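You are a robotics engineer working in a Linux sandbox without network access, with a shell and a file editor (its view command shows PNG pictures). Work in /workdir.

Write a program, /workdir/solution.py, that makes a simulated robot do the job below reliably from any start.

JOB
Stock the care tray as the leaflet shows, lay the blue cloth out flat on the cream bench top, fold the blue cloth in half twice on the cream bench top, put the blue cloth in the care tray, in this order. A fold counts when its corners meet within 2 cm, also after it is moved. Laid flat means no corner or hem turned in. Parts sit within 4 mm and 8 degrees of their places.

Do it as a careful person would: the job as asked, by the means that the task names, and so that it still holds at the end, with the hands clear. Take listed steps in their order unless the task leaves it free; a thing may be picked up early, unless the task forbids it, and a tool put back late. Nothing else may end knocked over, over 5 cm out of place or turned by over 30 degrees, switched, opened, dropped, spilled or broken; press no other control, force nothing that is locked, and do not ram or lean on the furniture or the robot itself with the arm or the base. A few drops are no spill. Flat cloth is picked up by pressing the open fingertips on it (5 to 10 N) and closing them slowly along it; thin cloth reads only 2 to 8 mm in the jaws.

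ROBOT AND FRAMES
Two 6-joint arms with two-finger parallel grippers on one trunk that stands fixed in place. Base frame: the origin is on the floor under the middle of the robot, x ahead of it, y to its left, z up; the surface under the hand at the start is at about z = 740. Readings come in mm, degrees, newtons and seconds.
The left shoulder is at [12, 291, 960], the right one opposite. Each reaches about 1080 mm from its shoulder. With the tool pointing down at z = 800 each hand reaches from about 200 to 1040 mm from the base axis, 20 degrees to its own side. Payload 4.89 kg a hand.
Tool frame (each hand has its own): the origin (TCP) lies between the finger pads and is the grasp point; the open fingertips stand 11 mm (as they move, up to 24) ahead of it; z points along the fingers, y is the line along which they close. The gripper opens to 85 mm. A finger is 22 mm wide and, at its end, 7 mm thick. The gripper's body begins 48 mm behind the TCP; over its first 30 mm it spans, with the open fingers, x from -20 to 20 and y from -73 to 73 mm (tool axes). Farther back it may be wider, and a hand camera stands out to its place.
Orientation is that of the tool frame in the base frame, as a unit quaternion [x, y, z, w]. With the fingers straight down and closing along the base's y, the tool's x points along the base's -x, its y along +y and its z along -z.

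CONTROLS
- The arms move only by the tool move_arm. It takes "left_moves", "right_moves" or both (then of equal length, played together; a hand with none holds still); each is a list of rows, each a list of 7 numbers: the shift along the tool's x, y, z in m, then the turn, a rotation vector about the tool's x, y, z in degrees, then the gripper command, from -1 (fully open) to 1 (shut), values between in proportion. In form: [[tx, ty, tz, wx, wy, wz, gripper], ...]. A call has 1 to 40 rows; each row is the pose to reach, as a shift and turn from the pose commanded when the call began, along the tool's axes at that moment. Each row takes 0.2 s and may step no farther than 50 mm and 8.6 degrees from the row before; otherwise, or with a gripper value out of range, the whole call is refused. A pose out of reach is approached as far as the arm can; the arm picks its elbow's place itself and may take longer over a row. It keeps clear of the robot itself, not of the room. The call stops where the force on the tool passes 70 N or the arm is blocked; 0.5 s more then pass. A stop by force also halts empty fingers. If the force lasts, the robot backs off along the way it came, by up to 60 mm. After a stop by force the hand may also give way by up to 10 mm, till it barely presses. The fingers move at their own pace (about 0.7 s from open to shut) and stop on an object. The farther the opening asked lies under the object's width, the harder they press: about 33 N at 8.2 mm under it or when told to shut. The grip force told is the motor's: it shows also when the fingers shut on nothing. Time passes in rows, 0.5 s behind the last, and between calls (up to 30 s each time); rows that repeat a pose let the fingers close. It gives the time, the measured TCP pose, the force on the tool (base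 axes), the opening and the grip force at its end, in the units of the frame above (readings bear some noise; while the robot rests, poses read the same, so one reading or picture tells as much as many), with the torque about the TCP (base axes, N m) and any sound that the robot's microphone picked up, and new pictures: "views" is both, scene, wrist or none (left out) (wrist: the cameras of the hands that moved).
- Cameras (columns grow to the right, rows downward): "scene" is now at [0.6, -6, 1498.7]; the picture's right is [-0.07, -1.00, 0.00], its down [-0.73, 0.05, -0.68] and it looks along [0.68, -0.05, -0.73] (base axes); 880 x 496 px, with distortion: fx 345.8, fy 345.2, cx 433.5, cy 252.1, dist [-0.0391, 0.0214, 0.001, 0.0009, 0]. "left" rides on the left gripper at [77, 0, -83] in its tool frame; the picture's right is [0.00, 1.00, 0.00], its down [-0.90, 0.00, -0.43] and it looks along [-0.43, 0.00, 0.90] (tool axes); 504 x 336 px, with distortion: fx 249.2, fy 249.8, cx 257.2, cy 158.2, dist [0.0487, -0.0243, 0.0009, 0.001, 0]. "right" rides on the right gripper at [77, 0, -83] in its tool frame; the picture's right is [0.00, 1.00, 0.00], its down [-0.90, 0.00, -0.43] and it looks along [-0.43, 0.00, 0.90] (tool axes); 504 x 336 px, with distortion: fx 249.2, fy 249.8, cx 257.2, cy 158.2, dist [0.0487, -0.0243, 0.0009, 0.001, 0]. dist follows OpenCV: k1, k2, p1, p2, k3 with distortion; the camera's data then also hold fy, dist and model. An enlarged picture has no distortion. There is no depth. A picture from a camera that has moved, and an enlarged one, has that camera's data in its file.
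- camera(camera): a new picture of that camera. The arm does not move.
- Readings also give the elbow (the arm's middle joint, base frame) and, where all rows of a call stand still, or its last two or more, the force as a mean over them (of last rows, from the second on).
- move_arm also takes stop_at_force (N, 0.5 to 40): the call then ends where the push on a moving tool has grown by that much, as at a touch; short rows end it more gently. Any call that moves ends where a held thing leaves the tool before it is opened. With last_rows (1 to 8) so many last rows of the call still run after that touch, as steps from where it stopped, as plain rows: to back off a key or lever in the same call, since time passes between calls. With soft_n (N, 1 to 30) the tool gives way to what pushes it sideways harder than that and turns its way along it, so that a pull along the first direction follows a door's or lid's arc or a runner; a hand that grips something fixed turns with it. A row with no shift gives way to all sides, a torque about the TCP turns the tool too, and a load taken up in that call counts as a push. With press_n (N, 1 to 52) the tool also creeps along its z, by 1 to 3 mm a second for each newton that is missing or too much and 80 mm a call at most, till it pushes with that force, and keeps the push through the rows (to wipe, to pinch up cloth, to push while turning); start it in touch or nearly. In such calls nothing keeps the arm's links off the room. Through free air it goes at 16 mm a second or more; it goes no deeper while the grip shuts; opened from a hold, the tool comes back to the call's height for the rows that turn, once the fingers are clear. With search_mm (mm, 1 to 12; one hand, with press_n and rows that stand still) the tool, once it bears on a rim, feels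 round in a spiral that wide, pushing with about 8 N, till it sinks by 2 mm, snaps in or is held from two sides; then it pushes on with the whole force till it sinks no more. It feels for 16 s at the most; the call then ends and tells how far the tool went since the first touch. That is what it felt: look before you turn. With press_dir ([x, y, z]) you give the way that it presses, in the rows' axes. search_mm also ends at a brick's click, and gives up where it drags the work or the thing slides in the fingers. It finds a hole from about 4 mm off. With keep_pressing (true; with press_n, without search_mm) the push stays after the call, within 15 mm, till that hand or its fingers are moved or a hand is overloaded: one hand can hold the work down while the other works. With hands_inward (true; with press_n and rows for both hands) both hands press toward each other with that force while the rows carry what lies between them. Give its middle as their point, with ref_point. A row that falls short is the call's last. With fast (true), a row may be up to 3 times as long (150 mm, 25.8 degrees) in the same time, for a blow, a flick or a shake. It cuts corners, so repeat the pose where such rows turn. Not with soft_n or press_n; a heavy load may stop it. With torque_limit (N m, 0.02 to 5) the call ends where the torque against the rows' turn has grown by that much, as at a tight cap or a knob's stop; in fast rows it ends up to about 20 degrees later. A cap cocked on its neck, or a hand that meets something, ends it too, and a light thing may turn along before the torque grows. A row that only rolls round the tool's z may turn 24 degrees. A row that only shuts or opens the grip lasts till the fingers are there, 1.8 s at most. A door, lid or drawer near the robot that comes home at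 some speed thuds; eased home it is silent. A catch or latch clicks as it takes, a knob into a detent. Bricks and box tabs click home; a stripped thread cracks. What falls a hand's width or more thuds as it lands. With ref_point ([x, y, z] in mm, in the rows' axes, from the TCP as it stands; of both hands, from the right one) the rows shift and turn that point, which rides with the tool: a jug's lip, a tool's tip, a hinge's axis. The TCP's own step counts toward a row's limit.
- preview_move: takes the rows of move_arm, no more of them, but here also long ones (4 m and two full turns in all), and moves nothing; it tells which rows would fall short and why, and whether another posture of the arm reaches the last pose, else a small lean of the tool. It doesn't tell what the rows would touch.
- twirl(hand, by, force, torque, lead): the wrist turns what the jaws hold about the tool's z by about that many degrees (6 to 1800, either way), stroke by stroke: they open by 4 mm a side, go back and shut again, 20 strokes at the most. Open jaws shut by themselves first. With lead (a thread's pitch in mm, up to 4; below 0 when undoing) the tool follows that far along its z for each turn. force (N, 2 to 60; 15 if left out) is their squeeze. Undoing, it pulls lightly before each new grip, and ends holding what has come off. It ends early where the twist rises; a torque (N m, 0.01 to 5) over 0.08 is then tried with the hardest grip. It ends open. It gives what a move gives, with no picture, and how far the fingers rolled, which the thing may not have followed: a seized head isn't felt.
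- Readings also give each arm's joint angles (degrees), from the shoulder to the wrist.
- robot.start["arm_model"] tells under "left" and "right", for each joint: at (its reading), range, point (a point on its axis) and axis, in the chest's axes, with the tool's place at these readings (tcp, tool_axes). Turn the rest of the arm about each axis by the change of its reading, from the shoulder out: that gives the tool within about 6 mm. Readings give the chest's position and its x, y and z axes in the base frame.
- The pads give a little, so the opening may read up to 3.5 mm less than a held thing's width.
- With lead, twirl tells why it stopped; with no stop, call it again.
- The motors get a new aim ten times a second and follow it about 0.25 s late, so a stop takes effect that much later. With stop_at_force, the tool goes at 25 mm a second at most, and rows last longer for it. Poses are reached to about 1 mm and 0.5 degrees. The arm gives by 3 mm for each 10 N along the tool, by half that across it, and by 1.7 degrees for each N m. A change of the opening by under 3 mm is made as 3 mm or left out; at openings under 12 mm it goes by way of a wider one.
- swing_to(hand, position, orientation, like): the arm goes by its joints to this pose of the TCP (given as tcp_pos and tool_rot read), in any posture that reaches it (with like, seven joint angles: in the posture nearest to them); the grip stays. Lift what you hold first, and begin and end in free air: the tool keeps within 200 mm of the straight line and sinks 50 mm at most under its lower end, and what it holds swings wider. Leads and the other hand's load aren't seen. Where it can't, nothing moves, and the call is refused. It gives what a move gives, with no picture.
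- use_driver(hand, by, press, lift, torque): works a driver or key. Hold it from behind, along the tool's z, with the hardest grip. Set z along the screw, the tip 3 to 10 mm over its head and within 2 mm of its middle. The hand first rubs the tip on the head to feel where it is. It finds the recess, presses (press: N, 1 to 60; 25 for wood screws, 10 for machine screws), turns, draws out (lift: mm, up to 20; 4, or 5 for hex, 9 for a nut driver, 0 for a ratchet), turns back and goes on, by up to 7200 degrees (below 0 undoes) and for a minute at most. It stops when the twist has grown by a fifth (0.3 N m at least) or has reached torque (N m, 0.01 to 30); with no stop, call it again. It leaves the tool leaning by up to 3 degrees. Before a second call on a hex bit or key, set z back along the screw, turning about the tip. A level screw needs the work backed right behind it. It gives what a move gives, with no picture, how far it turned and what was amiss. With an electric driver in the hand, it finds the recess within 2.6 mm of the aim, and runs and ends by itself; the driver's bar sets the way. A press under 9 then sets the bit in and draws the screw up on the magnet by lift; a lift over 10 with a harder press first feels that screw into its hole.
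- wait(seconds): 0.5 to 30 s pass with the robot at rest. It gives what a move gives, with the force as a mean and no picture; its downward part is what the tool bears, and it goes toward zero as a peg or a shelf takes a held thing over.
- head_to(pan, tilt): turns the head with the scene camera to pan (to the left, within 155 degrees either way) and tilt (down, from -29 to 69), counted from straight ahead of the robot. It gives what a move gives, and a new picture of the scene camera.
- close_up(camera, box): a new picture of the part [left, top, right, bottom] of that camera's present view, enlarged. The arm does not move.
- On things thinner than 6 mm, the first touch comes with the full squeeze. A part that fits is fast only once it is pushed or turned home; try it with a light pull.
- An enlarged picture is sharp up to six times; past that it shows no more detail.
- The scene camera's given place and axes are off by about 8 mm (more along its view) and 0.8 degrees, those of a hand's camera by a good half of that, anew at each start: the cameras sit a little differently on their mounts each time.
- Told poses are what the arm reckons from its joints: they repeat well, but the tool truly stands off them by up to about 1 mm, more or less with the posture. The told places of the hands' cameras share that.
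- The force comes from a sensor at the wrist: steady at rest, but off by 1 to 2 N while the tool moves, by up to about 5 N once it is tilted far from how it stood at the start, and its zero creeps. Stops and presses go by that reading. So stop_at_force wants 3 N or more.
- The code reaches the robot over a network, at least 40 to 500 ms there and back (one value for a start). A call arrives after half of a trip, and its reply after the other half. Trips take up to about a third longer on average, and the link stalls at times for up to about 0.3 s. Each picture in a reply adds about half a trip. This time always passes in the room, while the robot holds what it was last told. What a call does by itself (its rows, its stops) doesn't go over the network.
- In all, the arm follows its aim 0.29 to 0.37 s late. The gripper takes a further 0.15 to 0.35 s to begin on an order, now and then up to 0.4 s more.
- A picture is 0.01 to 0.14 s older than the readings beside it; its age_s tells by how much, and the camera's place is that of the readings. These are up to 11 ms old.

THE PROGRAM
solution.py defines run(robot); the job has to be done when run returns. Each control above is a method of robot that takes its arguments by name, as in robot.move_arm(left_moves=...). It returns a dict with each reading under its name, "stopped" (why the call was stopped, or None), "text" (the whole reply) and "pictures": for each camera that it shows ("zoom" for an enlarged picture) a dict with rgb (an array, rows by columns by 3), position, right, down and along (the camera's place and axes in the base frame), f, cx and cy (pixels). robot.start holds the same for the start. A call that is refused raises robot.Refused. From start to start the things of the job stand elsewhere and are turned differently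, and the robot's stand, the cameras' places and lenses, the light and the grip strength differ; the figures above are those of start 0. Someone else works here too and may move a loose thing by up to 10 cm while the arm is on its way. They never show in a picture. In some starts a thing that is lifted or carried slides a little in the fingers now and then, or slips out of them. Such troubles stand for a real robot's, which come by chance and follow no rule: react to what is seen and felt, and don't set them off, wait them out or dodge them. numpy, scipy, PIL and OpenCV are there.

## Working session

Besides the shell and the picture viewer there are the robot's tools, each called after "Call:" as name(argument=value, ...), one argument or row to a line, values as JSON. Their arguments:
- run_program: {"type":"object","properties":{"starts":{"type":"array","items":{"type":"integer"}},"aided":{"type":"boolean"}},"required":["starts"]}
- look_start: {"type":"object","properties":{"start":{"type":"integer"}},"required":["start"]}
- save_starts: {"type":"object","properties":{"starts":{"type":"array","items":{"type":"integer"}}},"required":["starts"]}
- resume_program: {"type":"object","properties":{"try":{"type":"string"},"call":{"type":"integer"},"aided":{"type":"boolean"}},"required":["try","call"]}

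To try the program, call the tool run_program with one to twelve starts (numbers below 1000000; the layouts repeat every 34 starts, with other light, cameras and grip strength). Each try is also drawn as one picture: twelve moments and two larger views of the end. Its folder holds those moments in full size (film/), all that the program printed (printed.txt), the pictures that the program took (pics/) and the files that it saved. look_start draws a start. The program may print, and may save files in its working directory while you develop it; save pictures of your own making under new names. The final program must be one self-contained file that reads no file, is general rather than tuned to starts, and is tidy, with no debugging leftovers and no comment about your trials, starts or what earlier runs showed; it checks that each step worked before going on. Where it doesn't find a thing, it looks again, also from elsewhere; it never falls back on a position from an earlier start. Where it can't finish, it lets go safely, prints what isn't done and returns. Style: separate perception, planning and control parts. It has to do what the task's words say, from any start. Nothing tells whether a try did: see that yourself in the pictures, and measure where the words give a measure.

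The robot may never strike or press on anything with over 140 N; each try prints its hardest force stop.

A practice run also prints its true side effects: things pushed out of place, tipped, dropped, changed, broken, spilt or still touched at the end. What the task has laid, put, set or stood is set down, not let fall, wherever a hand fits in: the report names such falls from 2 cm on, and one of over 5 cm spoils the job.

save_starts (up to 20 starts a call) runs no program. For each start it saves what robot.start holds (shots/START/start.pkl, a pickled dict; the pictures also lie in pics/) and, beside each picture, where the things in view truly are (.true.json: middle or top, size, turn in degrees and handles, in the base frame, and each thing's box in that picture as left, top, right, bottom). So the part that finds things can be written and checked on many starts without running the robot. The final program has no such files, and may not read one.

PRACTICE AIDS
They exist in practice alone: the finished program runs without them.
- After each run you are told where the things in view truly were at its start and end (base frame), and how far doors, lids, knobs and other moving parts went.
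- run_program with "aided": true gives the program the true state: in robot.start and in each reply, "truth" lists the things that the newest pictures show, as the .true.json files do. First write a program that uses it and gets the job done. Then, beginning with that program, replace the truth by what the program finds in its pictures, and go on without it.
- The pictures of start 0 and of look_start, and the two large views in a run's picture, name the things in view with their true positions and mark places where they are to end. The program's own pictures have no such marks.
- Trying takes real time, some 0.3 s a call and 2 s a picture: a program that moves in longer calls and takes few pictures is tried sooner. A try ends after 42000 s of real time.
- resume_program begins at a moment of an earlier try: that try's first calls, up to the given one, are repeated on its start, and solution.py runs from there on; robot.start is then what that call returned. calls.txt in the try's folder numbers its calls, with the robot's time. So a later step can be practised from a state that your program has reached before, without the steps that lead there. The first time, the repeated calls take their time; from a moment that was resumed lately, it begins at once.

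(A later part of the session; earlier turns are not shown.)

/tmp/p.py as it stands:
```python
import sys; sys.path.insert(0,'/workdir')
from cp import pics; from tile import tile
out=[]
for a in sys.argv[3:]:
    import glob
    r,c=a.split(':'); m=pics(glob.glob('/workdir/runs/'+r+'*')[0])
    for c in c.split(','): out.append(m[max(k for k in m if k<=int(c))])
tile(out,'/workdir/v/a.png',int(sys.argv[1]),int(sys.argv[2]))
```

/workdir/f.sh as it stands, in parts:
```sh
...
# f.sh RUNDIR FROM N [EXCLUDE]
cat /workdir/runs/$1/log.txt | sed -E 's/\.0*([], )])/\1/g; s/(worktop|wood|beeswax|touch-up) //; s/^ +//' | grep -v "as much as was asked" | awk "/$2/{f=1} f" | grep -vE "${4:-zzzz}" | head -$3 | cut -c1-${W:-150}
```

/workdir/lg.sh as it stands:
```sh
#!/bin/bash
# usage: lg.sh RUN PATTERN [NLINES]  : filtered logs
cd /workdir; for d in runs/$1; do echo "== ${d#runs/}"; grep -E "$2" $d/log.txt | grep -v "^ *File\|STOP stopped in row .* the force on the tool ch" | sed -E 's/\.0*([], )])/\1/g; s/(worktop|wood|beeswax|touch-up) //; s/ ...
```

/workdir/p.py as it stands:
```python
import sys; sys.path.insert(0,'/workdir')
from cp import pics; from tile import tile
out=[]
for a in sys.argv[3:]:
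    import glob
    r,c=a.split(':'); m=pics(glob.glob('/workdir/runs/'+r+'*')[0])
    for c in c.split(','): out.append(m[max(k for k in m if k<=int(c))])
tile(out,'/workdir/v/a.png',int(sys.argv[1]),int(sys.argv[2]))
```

Call:
run_program(
  starts=[44,45,46,47,48,49,50,51,52,53,54,55],
  aided=true,
)

```text
start 44: the program ran to its end; ended at 766 s after 416 calls; force stops 0; side effects: none; picture: runs/075_start44/film.png
truly, at the start (base frame, mm): care tray middle [647.0, -115.0, 760.0], turned -86.0 degrees; worktop oil bottle middle [798.0, -369.0, 793.0], turned -179.0 degrees; wood soap bottle middle [849.0, -128.0, 789.0], turned 134.0 degrees; beeswax jar middle [635.0, -391.0, 766.0], turned -161.0 degrees; touch-up stick middle [869.0, -188.0, 775.0], turned -147.0 degrees; touch-up pen middle [809.0, -34.0, 776.0], turned -96.0 degrees; blue cloth middle [681.0, 215.0, 757.0], its own corners [[636.0, 325.0, 741.0], [649.0, 232.0, 746.0], [786.0, 138.0, 741.0], [610.0, 161.0, 741.0]], 25% lying open; cream bench top top [880.0, 50.0, 740.0], turned -90.0 degrees; care tray top [644.0, -69.0, 746.0], turned -86.0 degrees
truly, at the end (base frame, mm): care tray middle [647.0, -115.0, 760.0], turned -86.0 degrees; worktop oil bottle middle [732.0, -215.0, 799.0], turned -85.0 degrees; wood soap bottle middle [680.0, -218.0, 795.0], turned -85.0 degrees; beeswax jar middle [623.0, -223.0, 772.0], turned -86.0 degrees; touch-up stick middle [565.0, -201.0, 781.0], turned -177.0 degrees; touch-up pen middle [570.0, -252.0, 782.0], turned -76.0 degrees; blue cloth middle [630.0, -59.0, 749.0], its own corners [[577.0, -144.0, 748.0], [565.0, -131.0, 750.0], [563.0, -134.0, 749.0], [575.0, -135.0, 758.0]], 27% lying open;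 cream bench top top [880.0, 50.0, 740.0], turned -90.0 degrees; care tray top [644.0, -69.0, 746.0], turned -86.0 degrees
Done: the tray is stocked, and the cloth lies folded in it.

start 45: the program ran to its end; ended at 643 s after 423 calls; force stops 0; side effects: none; picture: runs/075_start45/film.png
truly, at the start (base frame, mm): care tray middle [659.0, -94.0, 760.0], turned -96.0 degrees; worktop oil bottle middle [834.0, -221.0, 793.0], turned -55.0 degrees; wood soap bottle middle [807.0, -334.0, 789.0], turned -137.0 degrees; beeswax jar middle [538.0, -399.0, 766.0], turned 176.0 degrees; touch-up stick middle [729.0, -362.0, 775.0], turned -84.0 degrees; touch-up pen middle [827.0, -47.0, 776.0], turned -66.0 degrees; blue cloth middle [629.0, 257.0, 757.0], its own corners [[615.0, 381.0, 741.0], [617.0, 282.0, 741.0], [711.0, 143.0, 741.0], [670.0, 287.0, 743.0]], 24% lying open; cream bench top top [880.0, 100.0, 740.0], turned -90.0 degrees; care tray top [663.0, -48.0, 746.0], turned -96.0 degrees
truly, at the end (base frame, mm): care tray middle [659.0, -94.0, 760.0], turned -96.0 degrees; worktop oil bottle middle [726.0, -206.0, 799.0], turned -94.0 degrees; wood soap bottle middle [674.0, -201.0, 795.0], turned -96.0 degrees; beeswax jar middle [618.0, -195.0, 772.0], turned -95.0 degrees; touch-up stick middle [564.0, -163.0, 781.0], turned -104.0 degrees; touch-up pen middle [560.0, -215.0, 782.0], turned -59.0 degrees; blue cloth middle [659.0, -44.0, 750.0], its own corners [[589.0, -116.0, 751.0], [593.0, -111.0, 748.0], [589.0, -112.0, 747.0], [584.0, -110.0, 755.0]], 26% lying open; cream bench top top [880.0, 100.0, 740.0], turned -90.0 degrees; care tray top [663.0, -48.0, 746.0], turned -96.0 degrees
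Done: the tray is stocked, and the cloth lies folded in it.

start 46: the program ran to its end; ended at 884 s after 540 calls; force stops 0; side effects: none; picture: runs/075_start46/film.png
truly, at the start (base frame, mm): care tray middle [716.0, -210.0, 760.0], turned -100.0 degrees; worktop oil bottle middle [566.0, -492.0, 793.0], turned 49.0 degrees; wood soap bottle middle [714.0, -458.0, 789.0], turned -42.0 degrees; beeswax jar middle [818.0, -490.0, 766.0], turned 66.0 degrees; touch-up stick middle [884.0, -255.0, 775.0], turned 49.0 degrees; touch-up pen middle [889.0, -192.0, 776.0], turned -90.0 degrees; blue cloth middle [691.0, 133.0, 760.0], its own corners [[640.0, 230.0, 745.0], [685.0, 139.0, 741.0], [811.0, 82.0, 741.0], [640.0, 160.0, 781.0]], 19% lying open; cream bench top top [930.0, -50.0, 740.0], turned -90.0 degrees; care tray top [724.0, -165.0, 746.0], turned -100.0 degrees
truly, at the end (base frame, mm): care tray middle [716.0, -210.0, 760.0], turned -100.0 degrees; worktop oil bottle middle [774.0, -328.0, 799.0], turned -100.0 degrees; wood soap bottle middle [724.0, -318.0, 795.0], turned -100.0 degrees; beeswax jar middle [666.0, -309.0, 772.0], turned -100.0 degrees; touch-up stick middle [617.0, -274.0, 781.0], turned -1.0 degrees; touch-up pen middle [608.0, -324.0, 782.0], turned -69.0 degrees; blue cloth middle [723.0, -168.0, 749.0], its own corners [[639.0, -223.0, 750.0], [639.0, -223.0, 747.0], [641.0, -215.0, 757.0], [650.0, -223.0, 751.0]], 26% lying open; cream bench top top [930.0, -50.0, 740.0], turned -90.0 degrees; care tray top [724.0, -165.0, 746.0], turned -100.0 degrees
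Done: the tray is stocked, and the cloth lies folded in it.

start 47: the program ran to its end; ended at 720 s after 430 calls; force stops 0; side effects: none; picture: runs/075_start47/film.png
truly, at the start (base frame, mm): care tray middle [709.0, -177.0, 760.0], turned -90.0 degrees; worktop oil bottle middle [970.0, -208.0, 793.0], turned -32.0 degrees; wood soap bottle middle [912.0, -358.0, 789.0], turned 169.0 degrees; beeswax jar middle [664.0, -490.0, 766.0], turned -114.0 degrees; touch-up stick middle [894.0, -156.0, 775.0], turned 111.0 degrees; touch-up pen middle [868.0, -28.0, 776.0], turned -86.0 degrees; blue cloth middle [813.0, 200.0, 758.0], its own corners [[817.0, 321.0, 741.0], [808.0, 217.0, 741.0], [904.0, 99.0, 749.0], [750.0, 234.0, 741.0]], 26% lying open; cream bench top top [980.0, 0.0, 740.0], turned -90.0 degrees; care tray top [709.0, -131.0, 746.0], turned -90.0 degrees
truly, at the end (base frame, mm): care tray middle [709.0, -177.0, 760.0], turned -90.0 degrees; worktop oil bottle middle [787.0, -282.0, 799.0], turned -88.0 degrees; wood soap bottle middle [735.0, -282.0, 795.0], turned -88.0 degrees; beeswax jar middle [678.0, -283.0, 772.0], turned -89.0 degrees; touch-up stick middle [623.0, -257.0, 781.0], turned 70.0 degrees; touch-up pen middle [623.0, -309.0, 782.0], turned -66.0 degrees; blue cloth middle [704.0, -130.0, 750.0], its own corners [[635.0, -200.0, 753.0], [648.0, -202.0, 749.0], [636.0, -202.0, 753.0], [635.0, -200.0, 755.0]], 25% lying open; cream bench top top [980.0, 0.0, 740.0], turned -90.0 degrees; care tray top [709.0, -131.0, 746.0], turned -90.0 degrees
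Done: the tray is stocked, and the cloth lies folded in it.

start 48: the program ran to its end; ended at 1944 s after 1063 calls; force stops 0; side effects: none; picture: runs/075_start48/film.png
truly, at the start (base frame, mm): care tray middle [663.0, -263.0, 760.0], turned -96.0 degrees; worktop oil bottle middle [871.0, -542.0, 793.0], turned 33.0 degrees; wood soap bottle middle [858.0, -295.0, 789.0], turned -65.0 degrees; beeswax jar middle [879.0, -377.0, 766.0], turned -159.0 degrees; touch-up stick middle [883.0, -167.0, 775.0], turned 80.0 degrees; touch-up pen middle [844.0, -133.0, 776.0], turned -64.0 degrees; blue cloth middle [760.0, 69.0, 760.0], its own corners [[729.0, 179.0, 741.0], [771.0, 80.0, 741.0], [855.0, -23.0, 741.0], [703.0, 84.0, 775.0]], 20% lying open; cream bench top top [880.0, -100.0, 740.0], turned -90.0 degrees; care tray top [667.0, -218.0, 746.0], turned -96.0 degrees
truly, at the end (base frame, mm): care tray middle [663.0, -263.0, 760.0], turned -96.0 degrees; worktop oil bottle middle [728.0, -376.0, 799.0], turned -98.0 degrees; wood soap bottle middle [677.0, -371.0, 795.0], turned -96.0 degrees; beeswax jar middle [620.0, -365.0, 772.0], turned -96.0 degrees; touch-up stick middle [567.0, -333.0, 781.0], turned 59.0 degrees; touch-up pen middle [563.0, -384.0, 782.0], turned -44.0 degrees; blue cloth middle [651.0, -216.0, 752.0], its own corners [[569.0, -273.0, 750.0], [576.0, -272.0, 758.0], [574.0, -276.0, 761.0], [571.0, -265.0, 758.0]], 26% lying open; cream bench top top [880.0, -100.0, 740.0], turned -90.0 degrees; care tray top [667.0, -218.0, 746.0], turned -96.0 degrees
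Beginning again with the cloth: it does not lie folded in the tray.
Done: the tray is stocked, and the cloth lies folded in it.

start 49: the program ran to its end; ended at 968 s after 587 calls; force stops 0; side effects: care cloth on the floor; picture: runs/075_start49/film.png
truly, at the start (base frame, mm): care tray middle [615.0, 207.0, 760.0], turned 81.0 degrees; worktop oil bottle middle [714.0, -143.0, 793.0], turned -107.0 degrees; wood soap bottle middle [710.0, -39.0, 789.0], turned 119.0 degrees; beeswax jar middle [527.0, -155.0, 766.0], turned -32.0 degrees; touch-up stick middle [818.0, 283.0, 775.0], turned -41.0 degrees; touch-up pen middle [823.0, 228.0, 776.0], turned -93.0 degrees; blue cloth middle [636.0, 548.0, 760.0], its own corners [[619.0, 661.0, 743.0], [633.0, 566.0, 741.0], [742.0, 456.0, 741.0], [592.0, 597.0, 776.0]], 19% lying open; cream bench top top [830.0, 350.0, 740.0], turned -90.0 degrees; care tray top [608.0, 161.0, 746.0], turned 81.0 degrees
truly, at the end (base frame, mm): care tray middle [616.0, 208.0, 760.0], turned 81.0 degrees; worktop oil bottle middle [555.0, 323.0, 799.0], turned 78.0 degrees; wood soap bottle middle [607.0, 316.0, 795.0], turned 88.0 degrees; beeswax jar middle [664.0, 307.0, 772.0], turned 80.0 degrees; touch-up stick middle [714.0, 274.0, 781.0], turned -31.0 degrees; touch-up pen middle [722.0, 324.0, 782.0], turned -42.0 degrees; blue cloth middle [437.0, -121.0, 12.0], its own corners [[439.0, -14.0, 2.0], [490.0, -122.0, 1.0], [519.0, -62.0, 6.0], [469.0, -34.0, 1.0]], 24% lying open; cream bench top top [830.0, 350.0, 740.0], turned -90.0 degrees; care tray top [609.0, 163.0, 746.0], turned 81.0 degrees
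Stopped: the blue cloth could not be seen whole. Not done: fold it in half again; put it in the tray.

start 50: the program ran to its end; ended at 2411 s after 1134 calls; force stops 0; side effects: none; picture: runs/075_start50/film.png
truly, at the start (base frame, mm): care tray middle [685.0, -122.0, 760.0], turned -93.0 degrees; worktop oil bottle middle [910.0, -195.0, 793.0], turned 123.0 degrees; wood soap bottle middle [608.0, -414.0, 789.0], turned -29.0 degrees; beeswax jar middle [851.0, -407.0, 766.0], turned 21.0 degrees; touch-up stick middle [952.0, -28.0, 775.0], turned -70.0 degrees; touch-up pen middle [884.0, -6.0, 776.0], turned -95.0 degrees; blue cloth middle [736.0, 265.0, 758.0], its own corners [[758.0, 384.0, 743.0], [738.0, 289.0, 741.0], [772.0, 123.0, 741.0], [650.0, 301.0, 741.0]], 29% lying open; cream bench top top [930.0, 50.0, 740.0], turned -90.0 degrees; care tray top [688.0, -77.0, 746.0], turned -93.0 degrees
truly, at the end (base frame, mm): care tray middle [685.0, -122.0, 760.0], turned -93.0 degrees; worktop oil bottle middle [757.0, -231.0, 799.0], turned -95.0 degrees; wood soap bottle middle [705.0, -229.0, 795.0], turned -93.0 degrees; beeswax jar middle [649.0, -226.0, 772.0], turned -94.0 degrees; touch-up stick middle [593.0, -197.0, 781.0], turned -100.0 degrees; touch-up pen middle [591.0, -249.0, 782.0], turned -175.0 degrees; blue cloth middle [681.0, -76.0, 749.0], its own corners [[611.0, -136.0, 753.0], [608.0, -142.0, 749.0], [607.0, -143.0, 748.0], [605.0, -145.0, 747.0]], 26% lying open; cream bench top top [930.0, 50.0, 740.0], turned -90.0 degrees; care tray top [688.0, -77.0, 746.0], turned -93.0 degrees
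Beginning again with the cloth: it does not lie folded in the tray.
Done: the tray is stocked, and the cloth lies folded in it.

start 51: the program ran to its end; ended at 735 s after 442 calls; force stops 0; side effects: none; picture: runs/075_start51/film.png
truly, at the start (base frame, mm): care tray middle [711.0, -68.0, 760.0], turned -96.0 degrees; worktop oil bottle middle [886.0, -84.0, 793.0], turned 92.0 degrees; wood soap bottle middle [936.0, -363.0, 789.0], turned -163.0 degrees; beeswax jar middle [611.0, -400.0, 766.0], turned -79.0 degrees; touch-up stick middle [806.0, -286.0, 775.0], turned -104.0 degrees; touch-up pen middle [911.0, -40.0, 776.0], turned -90.0 degrees; blue cloth middle [773.0, 264.0, 757.0], its own corners [[754.0, 379.0, 741.0], [772.0, 283.0, 741.0], [868.0, 176.0, 741.0], [698.0, 277.0, 741.0]], 27% lying open; cream bench top top [930.0, 100.0, 740.0], turned -90.0 degrees; care tray top [715.0, -22.0, 746.0], turned -96.0 degrees
truly, at the end (base frame, mm): care tray middle [711.0, -68.0, 760.0], turned -96.0 degrees; worktop oil bottle middle [778.0, -180.0, 799.0], turned -96.0 degrees; wood soap bottle middle [726.0, -175.0, 795.0], turned -95.0 degrees; beeswax jar middle [670.0, -169.0, 772.0], turned -95.0 degrees; touch-up stick middle [616.0, -138.0, 781.0], turned -135.0 degrees; touch-up pen middle [611.0, -190.0, 782.0], turned -168.0 degrees; blue cloth middle [712.0, -16.0, 750.0], its own corners [[640.0, -85.0, 750.0], [642.0, -76.0, 748.0], [633.0, -79.0, 748.0], [641.0, -72.0, 758.0]], 26% lying open; cream bench top top [930.0, 100.0, 740.0], turned -90.0 degrees; care tray top [715.0, -22.0, 746.0], turned -96.0 degrees
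Done: the tray is stocked, and the cloth lies folded in it.

start 52: the program ran to its end; ended at 1427 s after 725 calls; force stops 0; side effects: none; picture: runs/075_start52/film.png
truly, at the start (base frame, mm): care tray middle [647.0, -68.0, 760.0], turned -85.0 degrees; worktop oil bottle middle [609.0, -445.0, 793.0], turned 5.0 degrees; wood soap bottle middle [810.0, -254.0, 789.0], turned 132.0 degrees; beeswax jar middle [861.0, -142.0, 766.0], turned -107.0 degrees; touch-up stick middle [934.0, 119.0, 775.0], turned 89.0 degrees; touch-up pen middle [806.0, 9.0, 776.0], turned -84.0 degrees; blue cloth middle [713.0, 307.0, 759.0], its own corners [[680.0, 427.0, 745.0], [694.0, 323.0, 741.0], [824.0, 249.0, 741.0], [650.0, 310.0, 770.0]], 20% lying open; cream bench top top [880.0, 100.0, 740.0], turned -90.0 degrees; care tray top [643.0, -23.0, 746.0], turned -85.0 degrees
truly, at the end (base frame, mm): care tray middle [647.0, -68.0, 760.0], turned -85.0 degrees; worktop oil bottle middle [734.0, -165.0, 799.0], turned -85.0 degrees; wood soap bottle middle [681.0, -171.0, 795.0], turned -87.0 degrees; beeswax jar middle [625.0, -175.0, 772.0], turned -86.0 degrees; touch-up stick middle [566.0, -154.0, 781.0], turned 59.0 degrees; touch-up pen middle [572.0, -205.0, 782.0], turned -64.0 degrees; blue cloth middle [634.0, -25.0, 749.0], its own corners [[570.0, -96.0, 754.0], [576.0, -102.0, 753.0], [566.0, -99.0, 752.0], [566.0, -98.0, 750.0]], 26% lying open; cream bench top top [880.0, 100.0, 740.0], turned -90.0 degrees; care tray top [643.0, -23.0, 746.0], turned -85.0 degrees
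Done: the tray is stocked, and the cloth lies folded in it.

start 53: the program ran to its end; ended at 852 s after 514 calls; force stops 0; side effects: none; picture: runs/075_start53/film.png
truly, at the start (base frame, mm): care tray middle [635.0, -97.0, 760.0], turned -97.0 degrees; worktop oil bottle middle [857.0, -147.0, 793.0], turned -96.0 degrees; wood soap bottle middle [631.0, -427.0, 789.0], turned 51.0 degrees; beeswax jar middle [868.0, -320.0, 766.0], turned 155.0 degrees; touch-up stick middle [764.0, -294.0, 775.0], turned 87.0 degrees; touch-up pen middle [815.0, -71.0, 776.0], turned -60.0 degrees; blue cloth middle [754.0, 250.0, 758.0], its own corners [[743.0, 372.0, 741.0], [746.0, 266.0, 741.0], [828.0, 121.0, 741.0], [688.0, 266.0, 747.0]], 21% lying open; cream bench top top [880.0, 50.0, 740.0], turned -90.0 degrees; care tray top [641.0, -52.0, 746.0], turned -97.0 degrees
truly, at the end (base frame, mm): care tray middle [635.0, -97.0, 760.0], turned -97.0 degrees; worktop oil bottle middle [700.0, -211.0, 799.0], turned -100.0 degrees; wood soap bottle middle [648.0, -205.0, 795.0], turned -94.0 degrees; beeswax jar middle [590.0, -198.0, 772.0], turned -95.0 degrees; touch-up stick middle [538.0, -166.0, 781.0], turned 48.0 degrees; touch-up pen middle [532.0, -216.0, 782.0], turned -39.0 degrees; blue cloth middle [632.0, -48.0, 750.0], its own corners [[557.0, -105.0, 751.0], [554.0, -108.0, 751.0], [554.0, -105.0, 761.0], [557.0, -113.0, 750.0]], 26% lying open; cream bench top top [880.0, 50.0, 740.0], turned -90.0 degrees; care tray top [641.0, -52.0, 746.0], turned -97.0 degrees
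Done: the tray is stocked, and the cloth lies folded in it.

start 54: the program ran to its end; ended at 686 s after 426 calls; force stops 0; side effects: none; picture: runs/075_start54/film.png
truly, at the start (base frame, mm): care tray middle [668.0, -93.0, 760.0], turned -86.0 degrees; worktop oil bottle middle [775.0, -347.0, 793.0], turned 77.0 degrees; wood soap bottle middle [661.0, -421.0, 789.0], turned -62.0 degrees; beeswax jar middle [866.0, -207.0, 766.0], turned -35.0 degrees; touch-up stick middle [926.0, -28.0, 775.0], turned 29.0 degrees; touch-up pen middle [842.0, -16.0, 776.0], turned -116.0 degrees; blue cloth middle [706.0, 282.0, 758.0], its own corners [[662.0, 395.0, 742.0], [666.0, 292.0, 741.0], [807.0, 206.0, 741.0], [695.0, 300.0, 788.0]], 20% lying open; cream bench top top [880.0, 100.0, 740.0], turned -90.0 degrees; care tray top [664.0, -47.0, 746.0], turned -86.0 degrees
truly, at the end (base frame, mm): care tray middle [668.0, -93.0, 760.0], turned -86.0 degrees; worktop oil bottle middle [753.0, -192.0, 799.0], turned -88.0 degrees; wood soap bottle middle [701.0, -195.0, 795.0], turned -83.0 degrees; beeswax jar middle [643.0, -199.0, 772.0], turned -83.0 degrees; touch-up stick middle [586.0, -177.0, 781.0], turned 19.0 degrees; touch-up pen middle [591.0, -229.0, 782.0], turned -95.0 degrees; blue cloth middle [652.0, -43.0, 749.0], its own corners [[597.0, -125.0, 750.0], [597.0, -124.0, 751.0], [598.0, -126.0, 755.0], [603.0, -121.0, 755.0]], 26% lying open; cream bench top top [880.0, 100.0, 740.0], turned -90.0 degrees; care tray top [664.0, -47.0, 746.0], turned -86.0 degrees
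Done: the tray is stocked, and the cloth lies folded in it.

start 55: the program ran to its end; ended at 767 s after 416 calls; force stops 0; side effects: none; picture: runs/075_start55/film.png
truly, at the start (base frame, mm): care tray middle [719.0, -208.0, 760.0], turned -88.0 degrees; worktop oil bottle middle [918.0, -223.0, 793.0], turned 65.0 degrees; wood soap bottle middle [923.0, -364.0, 789.0], turned 163.0 degrees; beeswax jar middle [881.0, -543.0, 766.0], turned -172.0 degrees; touch-up stick middle [947.0, -435.0, 775.0], turned -14.0 degrees; touch-up pen middle [878.0, -42.0, 776.0], turned -128.0 degrees; blue cloth middle [733.0, 95.0, 757.0], its own corners [[714.0, 196.0, 741.0], [712.0, 107.0, 741.0], [818.0, -15.0, 741.0], [658.0, 106.0, 741.0]], 27% lying open; cream bench top top [980.0, -50.0, 740.0], turned -90.0 degrees; care tray top [717.0, -162.0, 746.0], turned -88.0 degrees
truly, at the end (base frame, mm): care tray middle [719.0, -208.0, 760.0], turned -88.0 degrees; worktop oil bottle middle [801.0, -310.0, 799.0], turned -88.0 degrees; wood soap bottle middle [748.0, -312.0, 795.0], turned -84.0 degrees; beeswax jar middle [692.0, -315.0, 772.0], turned -87.0 degrees; touch-up stick middle [635.0, -291.0, 781.0], turned -34.0 degrees; touch-up pen middle [638.0, -342.0, 782.0], turned -97.0 degrees; blue cloth middle [712.0, -161.0, 749.0], its own corners [[647.0, -232.0, 761.0], [659.0, -237.0, 755.0], [645.0, -235.0, 757.0], [647.0, -234.0, 755.0]], 26% lying open; cream bench top top [980.0, -50.0, 740.0], turned -90.0 degrees; care tray top [717.0, -162.0, 746.0], turned -88.0 degrees
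Done: the tray is stocked, and the cloth lies folded in it.
```

```bash
cd /workdir && python3 final.py use >/dev/null; W=100 ./lg.sh '075*' 'GAP (fold|stow)|BOTCH|SHORT|NOWAY|NOHOVER|LOST|DROP|search|righting' | sed 's/ sil.*//'
```

```text
== 075_start44
557 #323 GAP fold ((5 [-3,-4,1]) (13 [-5,-4,11]))
659 #370 GAP fold 14 [1,2,0,3] [[4,-2,0],[13,6,2],[3,3,11]]
761 #415 GAP stow 18 [0,2,1,3] [[-14,10,1],[-12,13,2],[-2,9,10]]
== 075_start45
467 #333 GAP fold ((3 [-0,-3,1]) (4 [4,1,1]))
552 #377 GAP fold 9 [2,1,0,3] [[-2,1,1],[2,0,6],[-3,3,8]]
639 #422 GAP stow 11 [2,1,0,3] [[4,1,1],[-0,-4,4],[-5,2,8]]
== 075_start46
519 #340    SHORT {'left': '[-0.3,-0.1,-1.9]', 'right': '[-0.4,0.2,-14.1]'} (right hand out of reach
712 #450 GAP fold ((8 [5,-3,6]) (19 [-9,1,17]))
793 #494 GAP fold 16 [1,0,3,2] [[-2,-5,3],[-3,3,5],[-8,-5,13]]
881 #539 GAP stow 13 [1,0,3,2] [[0,0,3],[11,0,4],[2,8,10]]
== 075_start47
299 #220    NOWAY right [403,-520.7,1064.1] [761.1,286.5,813.8]
528 #337 GAP fold ((10 [8,2,6]) (6 [-4,0,5]))
620 #384 GAP fold 17 [0,1,2,3] [[1,14,0],[3,4,1],[2,-2,5]]
716 #429 GAP stow 14 [1,0,2,3] [[-13,2,4],[-12,0,4],[-13,2,6]]
== 075_start48
162 #146 LOST 11.8
166 #150 search stick 0.45 ([882,-170.7,740] [0,0,1])
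166 #150 search stick 0.05 ([1046.5,-69.2,740] [0,0,1])
836 #538 GAP fold ((15 [-9,-7,9]) (10 [2,5,8]))
918 #582 GAP fold 12 [3,0,2,1] [[0,-7,1],[1,-2,1],[0,0,11]]
1008 #627 GAP stow 14 [3,2,0,1] [[-1,-3,1],[-12,5,4],[-4,2,9]]
1008 #627 BOTCHED it does not lie folded in the tray
1526 #835    SHORT {'left': '[80.8,-14.6,-23.8]'} (left hand out of reach, approached as far as the 
1765 #970 GAP fold ((17 [-10,-3,13]) (6 [-6,2,1]))
1845 #1014 GAP fold 10 [0,1,2,3] [[-1,9,5],[1,5,6],[-4,1,6]]
1941 #1062 GAP stow 12 [0,1,3,2] [[7,1,8],[2,8,8],[5,-3,11]]
== 075_start49
79 #61 search oil bottle 0.41 ([714.7,-144,740] [0,0,1])
79 #61 search oil bottle 0.20 ([742.7,-35,760] [-0,-1,0])
700 #444 GAP fold ((20 [-14,-3,14]) (3 [2,2,0]))
== 075_start50
1152 #600 GAP fold ((4 [-0,4,1]) (11 [-8,-3,7]))
1244 #644 GAP fold 21 [0,2,3,1] [[19,0,0],[-2,3,0],[13,-2,11]]
1348 #689 GAP stow 31 [2,3,0,1] [[3,23,1],[-6,29,8],[3,4,12]]
1348 #689 BOTCHED it does not lie folded in the tray
2209 #1044 GAP fold ((11 [3,-5,9]) (11 [3,4,10]))
2231 #1051    SHORT {'left': '[-1.9,-0.3,-4]', 'right': '[-1.3,-0.3,-24.1]'} (right hand out of reac
2304 #1088 GAP fold 9 [3,1,2,0] [[-3,0,2],[-2,2,2],[-6,4,6]]
2407 #1133 GAP stow 12 [3,2,1,0] [[2,2,1],[3,3,2],[6,9,6]]
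== 075_start51
544 #352 GAP fold ((8 [-4,-5,4]) (8 [2,-1,8]))
633 #396 GAP fold 15 [2,1,0,3] [[-5,4,1],[6,1,3],[-7,2,10]]
730 #441 GAP stow 15 [1,2,0,3] [[-9,-3,0],[-2,-9,2],[-1,4,10]]
== 075_start52
150 #122 LOST 39.2
155 #126 search jar 0.69 ([847.1,-138.2,764] [0.5,-0.9,0])
155 #126 search jar 0.22 ([909.1,-221.7,764] [0,1,0])
155 #126 search jar 0.19 ([974.1,-209.7,764] [1,0,0])
163 #135 righting (right [874,-172.5,768.7] [-0.2,0.8,-0.6] 61 [862.3,-140.8,777.1] [0.3,0.6,-0.8])
197 #153 search jar 0.64 ([864.8,-133,740] [0,0,1])
197 #153 search jar 0.21 ([978.8,-255.5,764] [1,0,0])
197 #153 search jar 0.19 ([975.3,-192.5,764] [1,0,0])
1233 #635 GAP fold ((8 [8,-2,1]) (16 [-14,-2,8]))
1323 #679 GAP fold 11 [2,3,0,1] [[1,5,0],[-3,-1,4],[4,8,4]]
1422 #724 GAP stow 11 [3,2,1,0] [[0,-1,2],[10,-4,3],[4,2,4]]
== 075_start53
676 #424 GAP fold ((6 [3,-5,0]) (13 [-6,-2,11]))
760 #468 GAP fold 12 [0,1,3,2] [[5,1,0],[10,2,0],[3,-2,9]]
849 #513 GAP stow 14 [3,0,1,2] [[0,8,1],[-3,5,1],[-3,8,11]]
== 075_start54
502 #336 GAP fold ((2 [-2,1,0]) (8 [6,4,3]))
589 #380 GAP fold 8 [0,1,2,3] [[-1,-2,0],[-1,-2,6],[-2,3,6]]
682 #425 GAP stow 9 [0,1,2,3] [[0,1,1],[1,-1,5],[6,4,5]]
== 075_start55
564 #326 GAP fold ((7 [4,0,6]) (13 [-10,4,8]))
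661 #370 GAP fold 14 [3,1,2,0] [[3,9,2],[0,-5,4],[0,-4,5]]
762 #415 GAP stow 14 [1,3,2,0] [[-12,3,0],[-14,2,2],[-12,5,6]]
```

```bash
cd /workdir; grep -n "GAP fold" -A40 runs/075_start49/log.txt | cut -d- -f2- | grep -v "File\|\^\^" | sed -E 's/\.0*([], )])/\1/g' | cut -c1-190 | head -34; grep "GAP stow" runs/075_start48/log.txt runs/075_start50/log.txt| cut -c1-220; grep -n "def is_oblong" -A10 src/f_cloth.py; grep -n "def holds" -A6 src/b_things.py
```

```text
14,-3,14]) (3 [2,2,0])) sil [291,143,299,146] [293,134,299,138] 7.19 0.51
  700 #444 at [[276,-613,1],[269,-327,15],[283,-324,1],[274,-615,1]]
  708 #448 agrees 0 125
  718 #450 SHIFT ((0 0 [1.2,-0.8,1.7]) (0 0 [0.9,-0.9,1.8]))
  726 #455 TRUE 0.51 [[735,-10,741],[450,-20,755],[446,-6,741],[737,-12,741]]
  726 #455 edge 30 [-11.6,-360.4,0] 0.09 [0.1,0.1]
  726 #455 GAP shifted ((20 [4,-14,14]) (3 [-2,2,0])) sil [147,288,143,299] [139,288,140,303] 6.10 0.51
  734 #459 agrees 0 153
  739 #461 SHIFT ((0 0 [2.9,-1,1.8]) (0 0 [2.7,1,1.4]))
  748 #469 TRUE 0.48 [[692,-7,741],[406,-20,728],[423,-7,712],[694,-8,741]]
  748 #469 edge 41 [-16.3,-354,-0] -0.02 [0,0.1]
  748 #469 CLASP 44.6 [[7,-373],[11,-494],[300,-497],[290,-359]] true [[290,-355,1],[4,-368,-12],[21,-355,-28],[292,-356,1]]
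  756 #473 agrees 2 324
  763 #475 scooped (-10/52 -0/52)
  767 #477 clasped ((0 0.47) (0 4.68)) [[290,-355,1],[4,-368,-12],[21,-355,-28],[292,-356,1]]
  780 #483 TRUE 0.48 [[692,-7,741],[406,-20,728],[423,-7,712],[694,-8,741]]
  780 #483 edge 32 [3.4,-321.7,0] 0.03 [0.1,0.1]
  790 #487 agrees 0 156
  795 #489 SHIFT ((0 0 [1.1,0.1,1.9]) (0 0 [0.6,0.3,1.6]))
  803 #494 TRUE 0.50 [[700,-9,741],[411,-1,744],[413,9,727],[701,-10,741]]
  803 #494 edge 39 [-3.8,-334.8,0] -0.01 [0.1,0.1]
  803 #494 GAP shifted ((20 [-2,-10,17]) (1 [-1,1,0])) sil [148,290,143,285] [139,288,128,288] 5.35 0.50
  810 #498 agrees 1 182
  815 #500 SHIFT ((10 10 [-1.7,-2,-4]) (0 0 [1.7,0.5,1.3]))
  822 #505 TRUE 0.43 [[667,-1,741],[405,-5,697],[428,8,691],[669,-2,741]]
  822 #505 edge 35 [4.3,-329.8,-0] -0.02 [0.1,0.1]
  822 #505 CLASP 36.3 [[6,-366],[21,-488],[264,-493],[261,-352]] true [[261,-349,1],[-1,-353,-43],[22,-340,-49],[263,-350,1]]
  829 #509 agrees 0 300
  835 #511 scooped (0/46 10/52)
  839 #513 clasped ((0 0.50) (0 4.44)) [[261,-349,1],[-1,-353,-43],[22,-340,-49],[263,-350,1]]
  852 #519 TRUE 0.43 [[667,-1,741],[405,-5,697],[428,8,691],[669,-2,741]]
  852 #519 edge 41 [-5.6,-340.1,0] 0.01 [0.1,0.1]
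  862 #523 agrees 0 156
  866 #525 SHIFT ((0 0 [2.2,-0.1,2]) (0 0 [1.8,-0.9,1.2]))
runs/075_start48/log.txt: 1008 #627 GAP stow 14 [3,2,0,1] [[-1.,-3.,1.],[-12.,5.,4.],[-4.,2.,9.]] sil [145.,148.,147.,162.] [142.,145.,141.,158.] 6.11 0.27
runs/075_start48/log.txt: 1941 #1062 GAP stow 12 [0,1,3,2] [[7.,1.,8.],[2.,8.,8.],[5.,-3.,11.]] sil [144.,150.,150.,159.] [141.,144.,144.,154.] 5.24 0.27
runs/075_start50/log.txt: 1348 #689 GAP stow 31 [2,3,0,1] [[3.,23.,1.],[-6.,29.,8.],[3.,4.,12.]] sil [156.,151.,156.,159.] [154.,144.,155.,147.] 10.00 0.29
runs/075_start50/log.txt: 2407 #1133 GAP stow 12 [3,2,1,0] [[2.,2.,1.],[3.,3.,2.],[6.,9.,6.]] sil [144.,147.,146.,145.] [142.,144.,143.,146.] 2.65 0.25
128:    def is_oblong(self, width, length):
129-        """Whether it has the shape of the cloth folded to this size with its corners together."""
130-        sides = np.array(side_lengths(self.quadrangle()[0]))
131-        excess = min((np.roll(sides, first) - (width, length) * 2 for first in (0, 1)), key=norm)
132-        return -16 < excess.min() and excess.max() < 17 and 0.93 < self.area / (width * length) < 1.14
133-
134-    def agrees(self, views, references):
135-        """Whether the views show the cloth just inside this outline and none just outside it."""
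136-        points = self.points[::5]
137-        outward = np.cross(np.roll(points, -2, 0) - np.roll(points, 2, 0), UP)
138-        outward *= 9 / np.linalg.norm(outward, axis=1, keepdims=True)
106:    def holds(self, points):
107-        """Whether all the points lie over the compartment."""
108-        return bool((self.footprint_distance(points) < 2 - self.WALL).all() and (self.local(points)[:, 0] < self.BLOCK_FROM + 2).all())
109-
110-    def support(self, points):
111-        """Height over the bench of what lies under the points."""
112-        block = self.local(points)[..., 0] > self.BLOCK_FROM
```

```bash
cd /workdir && grep " edge " runs/075_start49/log.txt | cut -c1-60 | tr '\n' ';'; echo; cat src/d_room.py; python3 p.py 3 520 075_start49:443,453,454,466,467,468
```

```text
  270 #228 edge 20 [-2.8,354.,0.] 0.05 [0.2,0.3];  305 #241 edge 34 [-3.7,-279.9,0.] 1.93 [1.6,2.5];  346 #261 edge 47 [0.1,-447.1,0.] -1.91 [0.2,0.3];  372 #272 edge 43 [0.5,-426.7,0.] 0.04 [0.1,0.3];  408 #286 edge 25 [-0.3,-359.4,-0.] -0.15 [0.1,0.3];  434 #299 edge 24 [0.1,-381.1,0.] 0.16 [0.2,0.3];  458 #312 edge 19 [-0.1,-322.4,0.] -0.16 [0.1,0.2];  483 #325 edge 23 [-0.2,-332.4,-0.] 0.03 [0.1,0.2];  508 #338 edge 22 [0.3,-344.6,-0.] -0.05 [0.1,0.2];  531 #349 edge 29 [0.1,-392.1,0.] 0.12 [0.1,0.3];  552 #363 edge 16 [-0.,-358.5,0.] -0.01 [0.1,0.2];  574 #374 edge 53 [0.1,-440.7,-0.] -0.03 [0.2,0.3];  596 #387 edge 42 [0.2,-390.9,0.] 0.03 [0.2,0.4];  620 #400 edge 44 [-0.4,-400.8,0.] -0.00 [0.2,0.3];  640 #411 edge 47 [-0.1,-422.3,-0.] 0.01 [0.1,0.3];  660 #425 edge 15 [0.,-352.2,0.] -0.01 [0.1,0.2];  700 #444 edge 24 [0.4,-321.8,0.] -0.05 [0.1,0.1];  726 #455 edge 30 [-11.6,-360.4,0.] 0.09 [0.1,0.1];  748 #469 edge 41 [-16.3,-354.,-0.] -0.02 [0.,0.1];  780 #483 edge 32 [3.4,-321.7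,0.] 0.03 [0.1,0.1];  803 #494 edge 39 [-3.8,-334.8,0.] -0.01 [0.1,0.1];  822 #505 edge 35 [4.3,-329.8,-0.] -0.02 [0.1,0.1];  852 #519 edge 41 [-5.6,-340.1,0.] 0.01 [0.1,0.1];  875 #530 edge 43 [-14.8,-351.9,-0.] -0.03 [0.1,0.2];  897 #541 edge 43 [-12.9,-365.4,0.] 0.04 [0.1,0.2];  915 #552 edge 43 [-14.9,-375.6,-0.] -0.05 [0.1,0.2];


# Colours against the bench top: log brightness, log red/green, log blue/green, and their spreads.
COLOURS = {
    "bench": ((0.0, 0.0, 0.0), (0.30, 0.03, 0.04)),
    "wood": ((-0.55, 0.22, -0.29), (0.40, 0.06, 0.09)),
    "brown": ((-1.15, 0.37, -0.32), (0.26, 0.07, 0.11)),
    "black": ((-1.35, 0.01, 0.04), (0.28, 0.06, 0.08)),
    "green": ((-0.90, -0.48, -0.20), (0.30, 0.15, 0.10)),
    "white": ((-0.20, -0.015, 0.05), (0.35, 0.04, 0.04)),
    "gold": ((-0.68, 0.18, -0.62), (0.30, 0.05, 0.12)),
    "red": ((-0.98, 0.65, -0.05), (0.28, 0.11, 0.09)),
}


def bench_colour(view):
    """The colour that most of the brighter things at the bench's height have."""
    seen = view.colours(Plan((600, -400), (950, 600), BENCH_Z, 8).points).reshape(-1, 3)
    seen = seen[~np.isnan(seen[:, 0])]
    return np.median(seen[seen.sum(1) >= np.median(seen.sum(1))], 0)


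def bench_colour_in(view, known):
    """The known colour of the bench, at the brightness that it has in this view."""
    shade = shades(view.rgb[::4, ::4], known).reshape(-1, 3)
    bare = shade[(abs(shade[:, 1]) < 0.04) & (abs(shade[:, 2]) < 0.05) & (abs(shade[:, 0]) < 0.5)]
    if len(bare) < 0.08 * len(shade):
        return known
    return known * math.exp(np.percentile(bare[:, 0], 65))


def shades(rgb, bench):
    """Brightness and two colour ratios, against the bench's colour."""
    t = tones(rgb) - tones(bench)
    return np.stack([t.mean(-1), t[..., 0] - t[..., 1], t[..., 2] - t[..., 1]], -1)


def likeness(shade, colour):
    middle, spread = COLOURS[colour]
    return np.nan_to_num(np.exp(-0.5 * (((shade - middle) / spread) ** 2).sum(-1) / 1.5))


def best_placing(plan, layers, yaws, allowed=None):
    """Slides and turns a pattern over the plan. layers: pairs of a map and the pattern's points on it.

    Returns the best mean of the maps under the points, with its place and yaw."""
    best = (-np.inf, None, None)
    for yaw in yaws:
        axes = np.array([heading(yaw)[:2], heading(yaw + 90)[:2]])
        total = 0
        for layer, pattern in layers:
            cells = np.rint(np.asarray(pattern, float) @ axes / plan.step).astype(int)
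            half = np.abs(cells).max()
            kernel = np.zeros((2 * half + 1,) * 2, np.float32)
            np.add.at(kernel, tuple((cells + half).T), 1.0 / len(cells) / len(layers))
            total = total + cv2.filter2D(layer.astype(np.float32), -1, kernel, borderType=cv2.BORDER_CONSTANT)
        if allowed is not None:
            total = np.where(allowed, total, -np.inf)
        cell = np.unravel_index(np.argmax(total), total.shape)
        if total[cell] > best[0]:
            best = (float(total[cell]), plan.place(cell), yaw)
    return best


def patch(us, vs):
    return np.array(list(itertools.product(us, vs)), float)


def find_bench(view):
    """The bench top, from the steps in brightness at its front edge and at its two ends."""
    plan = Plan((300, -1100), (1100, 1300), BENCH_Z, 2.0)
    light = tones(view.colours(plan.points)).mean(-1)
    rise = np.nan_to_num(ndimage.gaussian_filter(light, (1.2, 3), order=(1, 0))).clip(0, 0.03)
    xs, ys = np.arange(380.0, 720.0), np.arange(-350.0, 550.0, 10)
    slopes = np.radians(np.arange(-6, 6.1, 0.25))
    lines = np.array([plan.read(rise, np.stack(np.broadcast_arrays(xs[:, None] - slope * ys, ys), -1)).mean(1)
                      for slope in slopes])
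    row, column = np.unravel_index(np.argmax(lines), lines.shape)
    line = lines[row]
    peaks = [i for i in range(column, min(column + 30, len(xs) - 1))
             if line[i] >= max(line[i - 1], line[i + 1], 0.3 * line[column])]
    front = Placed((xs[max(peaks)], 0, BENCH_Z), math.degrees(slopes[row]))
    sideways = np.nan_to_num(ndimage.gaussian_filter(light, (3, 2), order=(0, 1))).clip(-0.03, 0.03)
    vs = np.arange(-1000.0, 1250.0, 2)
    strips = front.centre + np.arange(20, 300, 10)[:, None, None] * front.axes[0] + vs[:, None] * front.axes[1]
    steps = plan.read(sideways, strips).mean(0)
    span = int(BENCH_WIDTH / 2)
    right, left = steps[:-span], -steps[span:]
    near = np.argmax(ndimage.maximum_filter1d(right, 21) + ndimage.maximum_filter1d(left, 21) + 0.1 * (right + left))
    window = slice(max(near - 20, 0), near + 21)
    ends = [vs[window][np.argmax(side[window])] for side in (right, left)]
    return Bench(front.point(0, np.mean(ends) + BENCH_WIDTH / 2), front.yaw)


def refine_bench(view, bench, reference, near):
    """The bench with its front edge where a close view shows it, round a place; unchanged if it is not seen."""
    across = bench.local(near)[1] + np.arange(-240.0, 241.0, 8)
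    points = bench.centre + across[:, None] * bench.axes[1]
    inward = np.tile(bench.axes[0], (len(points), 1))
    pixels, steps = find_edges(view, points, inward, 16, True)
    found = view.onto(pixels, BENCH_Z)
    bare = likeness(shades(view.colours(found + 6 * inward), reference), "bench") > 0.2
    found = found[bare & (steps > 0.02) & view.shows(points)]
    if len(found) < 12:
        return bench
    middle, way = fit_line(found, 1.0)
    way = way * np.sign(way @ bench.axes[1])
    note("edge", len(found), bench.local(middle), bearing(way) - 90 - bench.yaw, np.percentile(abs(np.cross(found - middle, way)[:, 2]), (50, 80)))
    return Bench(middle + way * (way @ (bench.centre - middle)), bearing(way) - 90)


def find_leaflet(view, bench, reference):
    """The leaflet, from the pattern of its brown pictures, or None."""
    shade = shades(view.rgb, reference)
    brown = (shade[..., 1] - shade[..., 2]).clip(0, 0.6)
    local, pattern = Leaflet.pattern()
    middle, yaw = bench.point(500, 0), bench.yaw
    for span, step, turns, blur, every in (((200, 520), 16.0, range(-24, 25, 12), 3.0, 3),
                                           ((24, 24), 4.0, np.arange(-12, 12.1, 1.5), 1.0, 1)):
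        smooth = cv2.GaussianBlur(brown.astype(np.float32), (0, 0), blur)
        feet = Plan(middle[:2] - span, middle[:2] + span, BENCH_Z, step).points.reshape(-1, 3)
        model, best = unit(pattern[::every] - pattern[::every].mean()), []
        for turn in turns:
            pixels = view.project(feet[:, None] + local[::every] @ Placed(middle, yaw + turn).axes)
            seen = cv2.remap(smooth, pixels.astype(np.float32), None, cv2.INTER_LINEAR)
            scores = seen @ model / (np.linalg.norm(seen - seen.mean(1, keepdims=True), axis=1) + 0.3)
            best.append((scores.max(), feet[np.argmax(scores)], yaw + turn))
        score, middle, yaw = max(best, key=lambda match: match[0])
    note("leaflet", score)
    return Leaflet(middle, yaw) if score > 0.4 else None


def spot_tray(view, bench, reference):
    """The tray's rough place, as a wooden oblong; which end holds the block is left open."""
    plan = Plan(bench.point(-40, -BENCH_WIDTH / 2), bench.point(620, BENCH_WIDTH / 2), BENCH_Z + 25, 5.0)
    wood = (likeness(shades(view.colours(plan.points), reference), "wood") > 0.2) * 1.0
    (u, v), step = Tray.HALF, 10
    inside = patch(np.arange(5 - u, u, step), np.arange(5 - v, v, step))
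    around = np.vstack([patch((-u - 20, u + 20), np.arange(-v, v, step)),
                        patch(np.arange(-u, u, step), (-v - 25, v + 25))])
    score, place, yaw = best_placing(plan, ((wood, inside), (1 - wood, around)), np.arange(0, 180, 3),
                                     bench.inset(plan.points) > 60)
    return Tray(at(place, BENCH_Z), yaw) if score > 0.7 else None


def tray_border(inset, height):
    """Points round the tray in its own axes."""
    u, v = np.array(Tray.HALF) - inset
    flat = np.vstack([patch((-u, u), np.linspace(-100, 100, 14)), patch(np.linspace(-140, 140, 20), (-v, v))])
    return np.column_stack([flat, [height] * len(flat)])


def tray_unmoved(view, reference, tray):
    """Whether the view, as far as it goes, shows no bench just inside the tray's border and no wood just outside it."""
    def shown(inset, height, colour):
        points = tray.centre + tray_border(inset, height) @ tray.axes
        return view.shows(points) & (likeness(shades(view.colours(points), reference), colour) > 0.3)

    wrong = (shown(7, 33, "bench") | (shown(-14, 0, "wood") & shown(-14, Tray.RIM, "wood"))).sum()
    if wrong: note("tray wrong", wrong)
    return wrong < 8


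def match_border(view, reference, guess):
    """Moves the guess a little so that its border fits the wood in the view."""
    plan = Plan.around(guess.centre, 230, BENCH_Z, 1.5)
    wood = np.prod([likeness(shades(view.colours(plan.points + UP * height), reference), "wood") > 0.1
                    for height in (2, 36)], 0) * 1.0
    layers = [(layer, tray_border(inset, 0)[:, :2]) for layer, inset in ((wood, 2), (wood, 5), (1 - wood, -2), (1 - wood, -5))]
    near = np.linalg.norm((plan.points - guess.centre)[..., :2], axis=-1) < 25
    _, place, yaw = best_placing(plan, layers, guess.yaw + np.arange(-6, 6.1, 0.5), near)
    return Tray(at(place, BENCH_Z), yaw)


def match_holes(view, guess, empty, slack, turn):
    """Moves the guess by up to slack and turn so that the empty holes fall on dark discs."""
    plan = Plan.around(guess.centre, 190 + slack, guess.centre[2] + Tray.BLOCK_TOP, 1.0)
    light = tones(view.colours(plan.points)).mean(-1)
    light = np.where(np.isnan(light), np.nanmedian(light), light).astype(np.float32)
    layers = []
    for kind in empty:
        half = int(kind.radius) + 6
        radius = np.hypot(*np.mgrid[-half:half + 1, -half:half + 1]) - kind.radius - Tray.PLAY
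        inner, outer = (radius > -3.5) & (radius < -0.5), (radius > 0.5) & (radius < 3.5)
        kernel = (outer / outer.sum() - inner / inner.sum()).astype(np.float32)
        layers.append((cv2.filter2D(light, -1, kernel), [kind.hole]))
    near = np.linalg.norm((plan.points - guess.centre)[..., :2], axis=-1) <= slack
    score, place, yaw = best_placing(plan, layers, guess.yaw + np.arange(-turn, turn + 0.1, 1.0), near)
    return score, Tray(at(place, guess.centre[2]), yaw)


def fit_tray(views, guesses, empty, mounts, cameras=(), known=None):
    """Fits the tray's edges to the views, each with its own first guess, and the mounts of the named cameras.

    A known tray stays where it is. Returns the tray, the mounts and the share of the edges that were found."""
    local, outward, rims = Tray.outline(empty)
    first = guesses[0]

    def unpack(x):
        fitted = dict(mounts, **{camera: x[3 + 6 * i:9 + 6 * i] for i, camera in enumerate(cameras)})
        for view in views:
            view.remount(fitted[view.camera])
        return (known or Tray(first.centre + at(x), first.yaw + x[2])), fitted

    def misses(x, seen):
        tray, _ = unpack(x)
        parts = []
        for view, (chosen, pixels) in zip(views, seen):
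            found = tray.local(view.onto(pixels, tray.centre[2] + local[chosen, 2]))
            parts.append(((found - local[chosen]) * outward[chosen]).sum(1) * np.where(rims[chosen], 1.0, 0.5))
        return np.concatenate(parts)

    trust = np.r_[1e-3, 1e-3, 1e-3, np.tile([1, 1, 1, 0.12, 0.12, 0.12], len(cameras))]
    x = np.concatenate([np.zeros(3)] + [mounts[camera] for camera in cameras])
    for round_, reach in enumerate((3.5, 3.0, 2.0, 1.5)):
        tray, _ = unpack(x)
        seen = []
        for view, guess in zip(views, guesses):
            model = guess if round_ == 0 else tray
            points, directions = model.centre + local @ model.axes, outward @ model.axes
            pixels, steps = np.zeros((len(local), 2)), np.zeros(len(local))
            for part, darker_inside in ((rims, True), (~rims, False)):
                if part.any():
                    pixels[part], steps[part] = find_edges(view, points[part], directions[part], reach, darker_inside)
            seen.append((steps > 0.03, pixels[steps > 0.03]))
        offsets = misses(x, seen)
        design = np.column_stack([(misses(x + step, seen) - offsets) / 0.01 for step in 0.01 * np.eye(len(x))])
        x = x + robust_step(design, -offsets, 1.0, trust, x, (20.0, 2.0, 1.0, 0.5, 0.4, 0.4))
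    close = int((abs(misses(x, seen)) < 0.6).sum())
    return (*unpack(x), close / (len(local) * len(views)))
```

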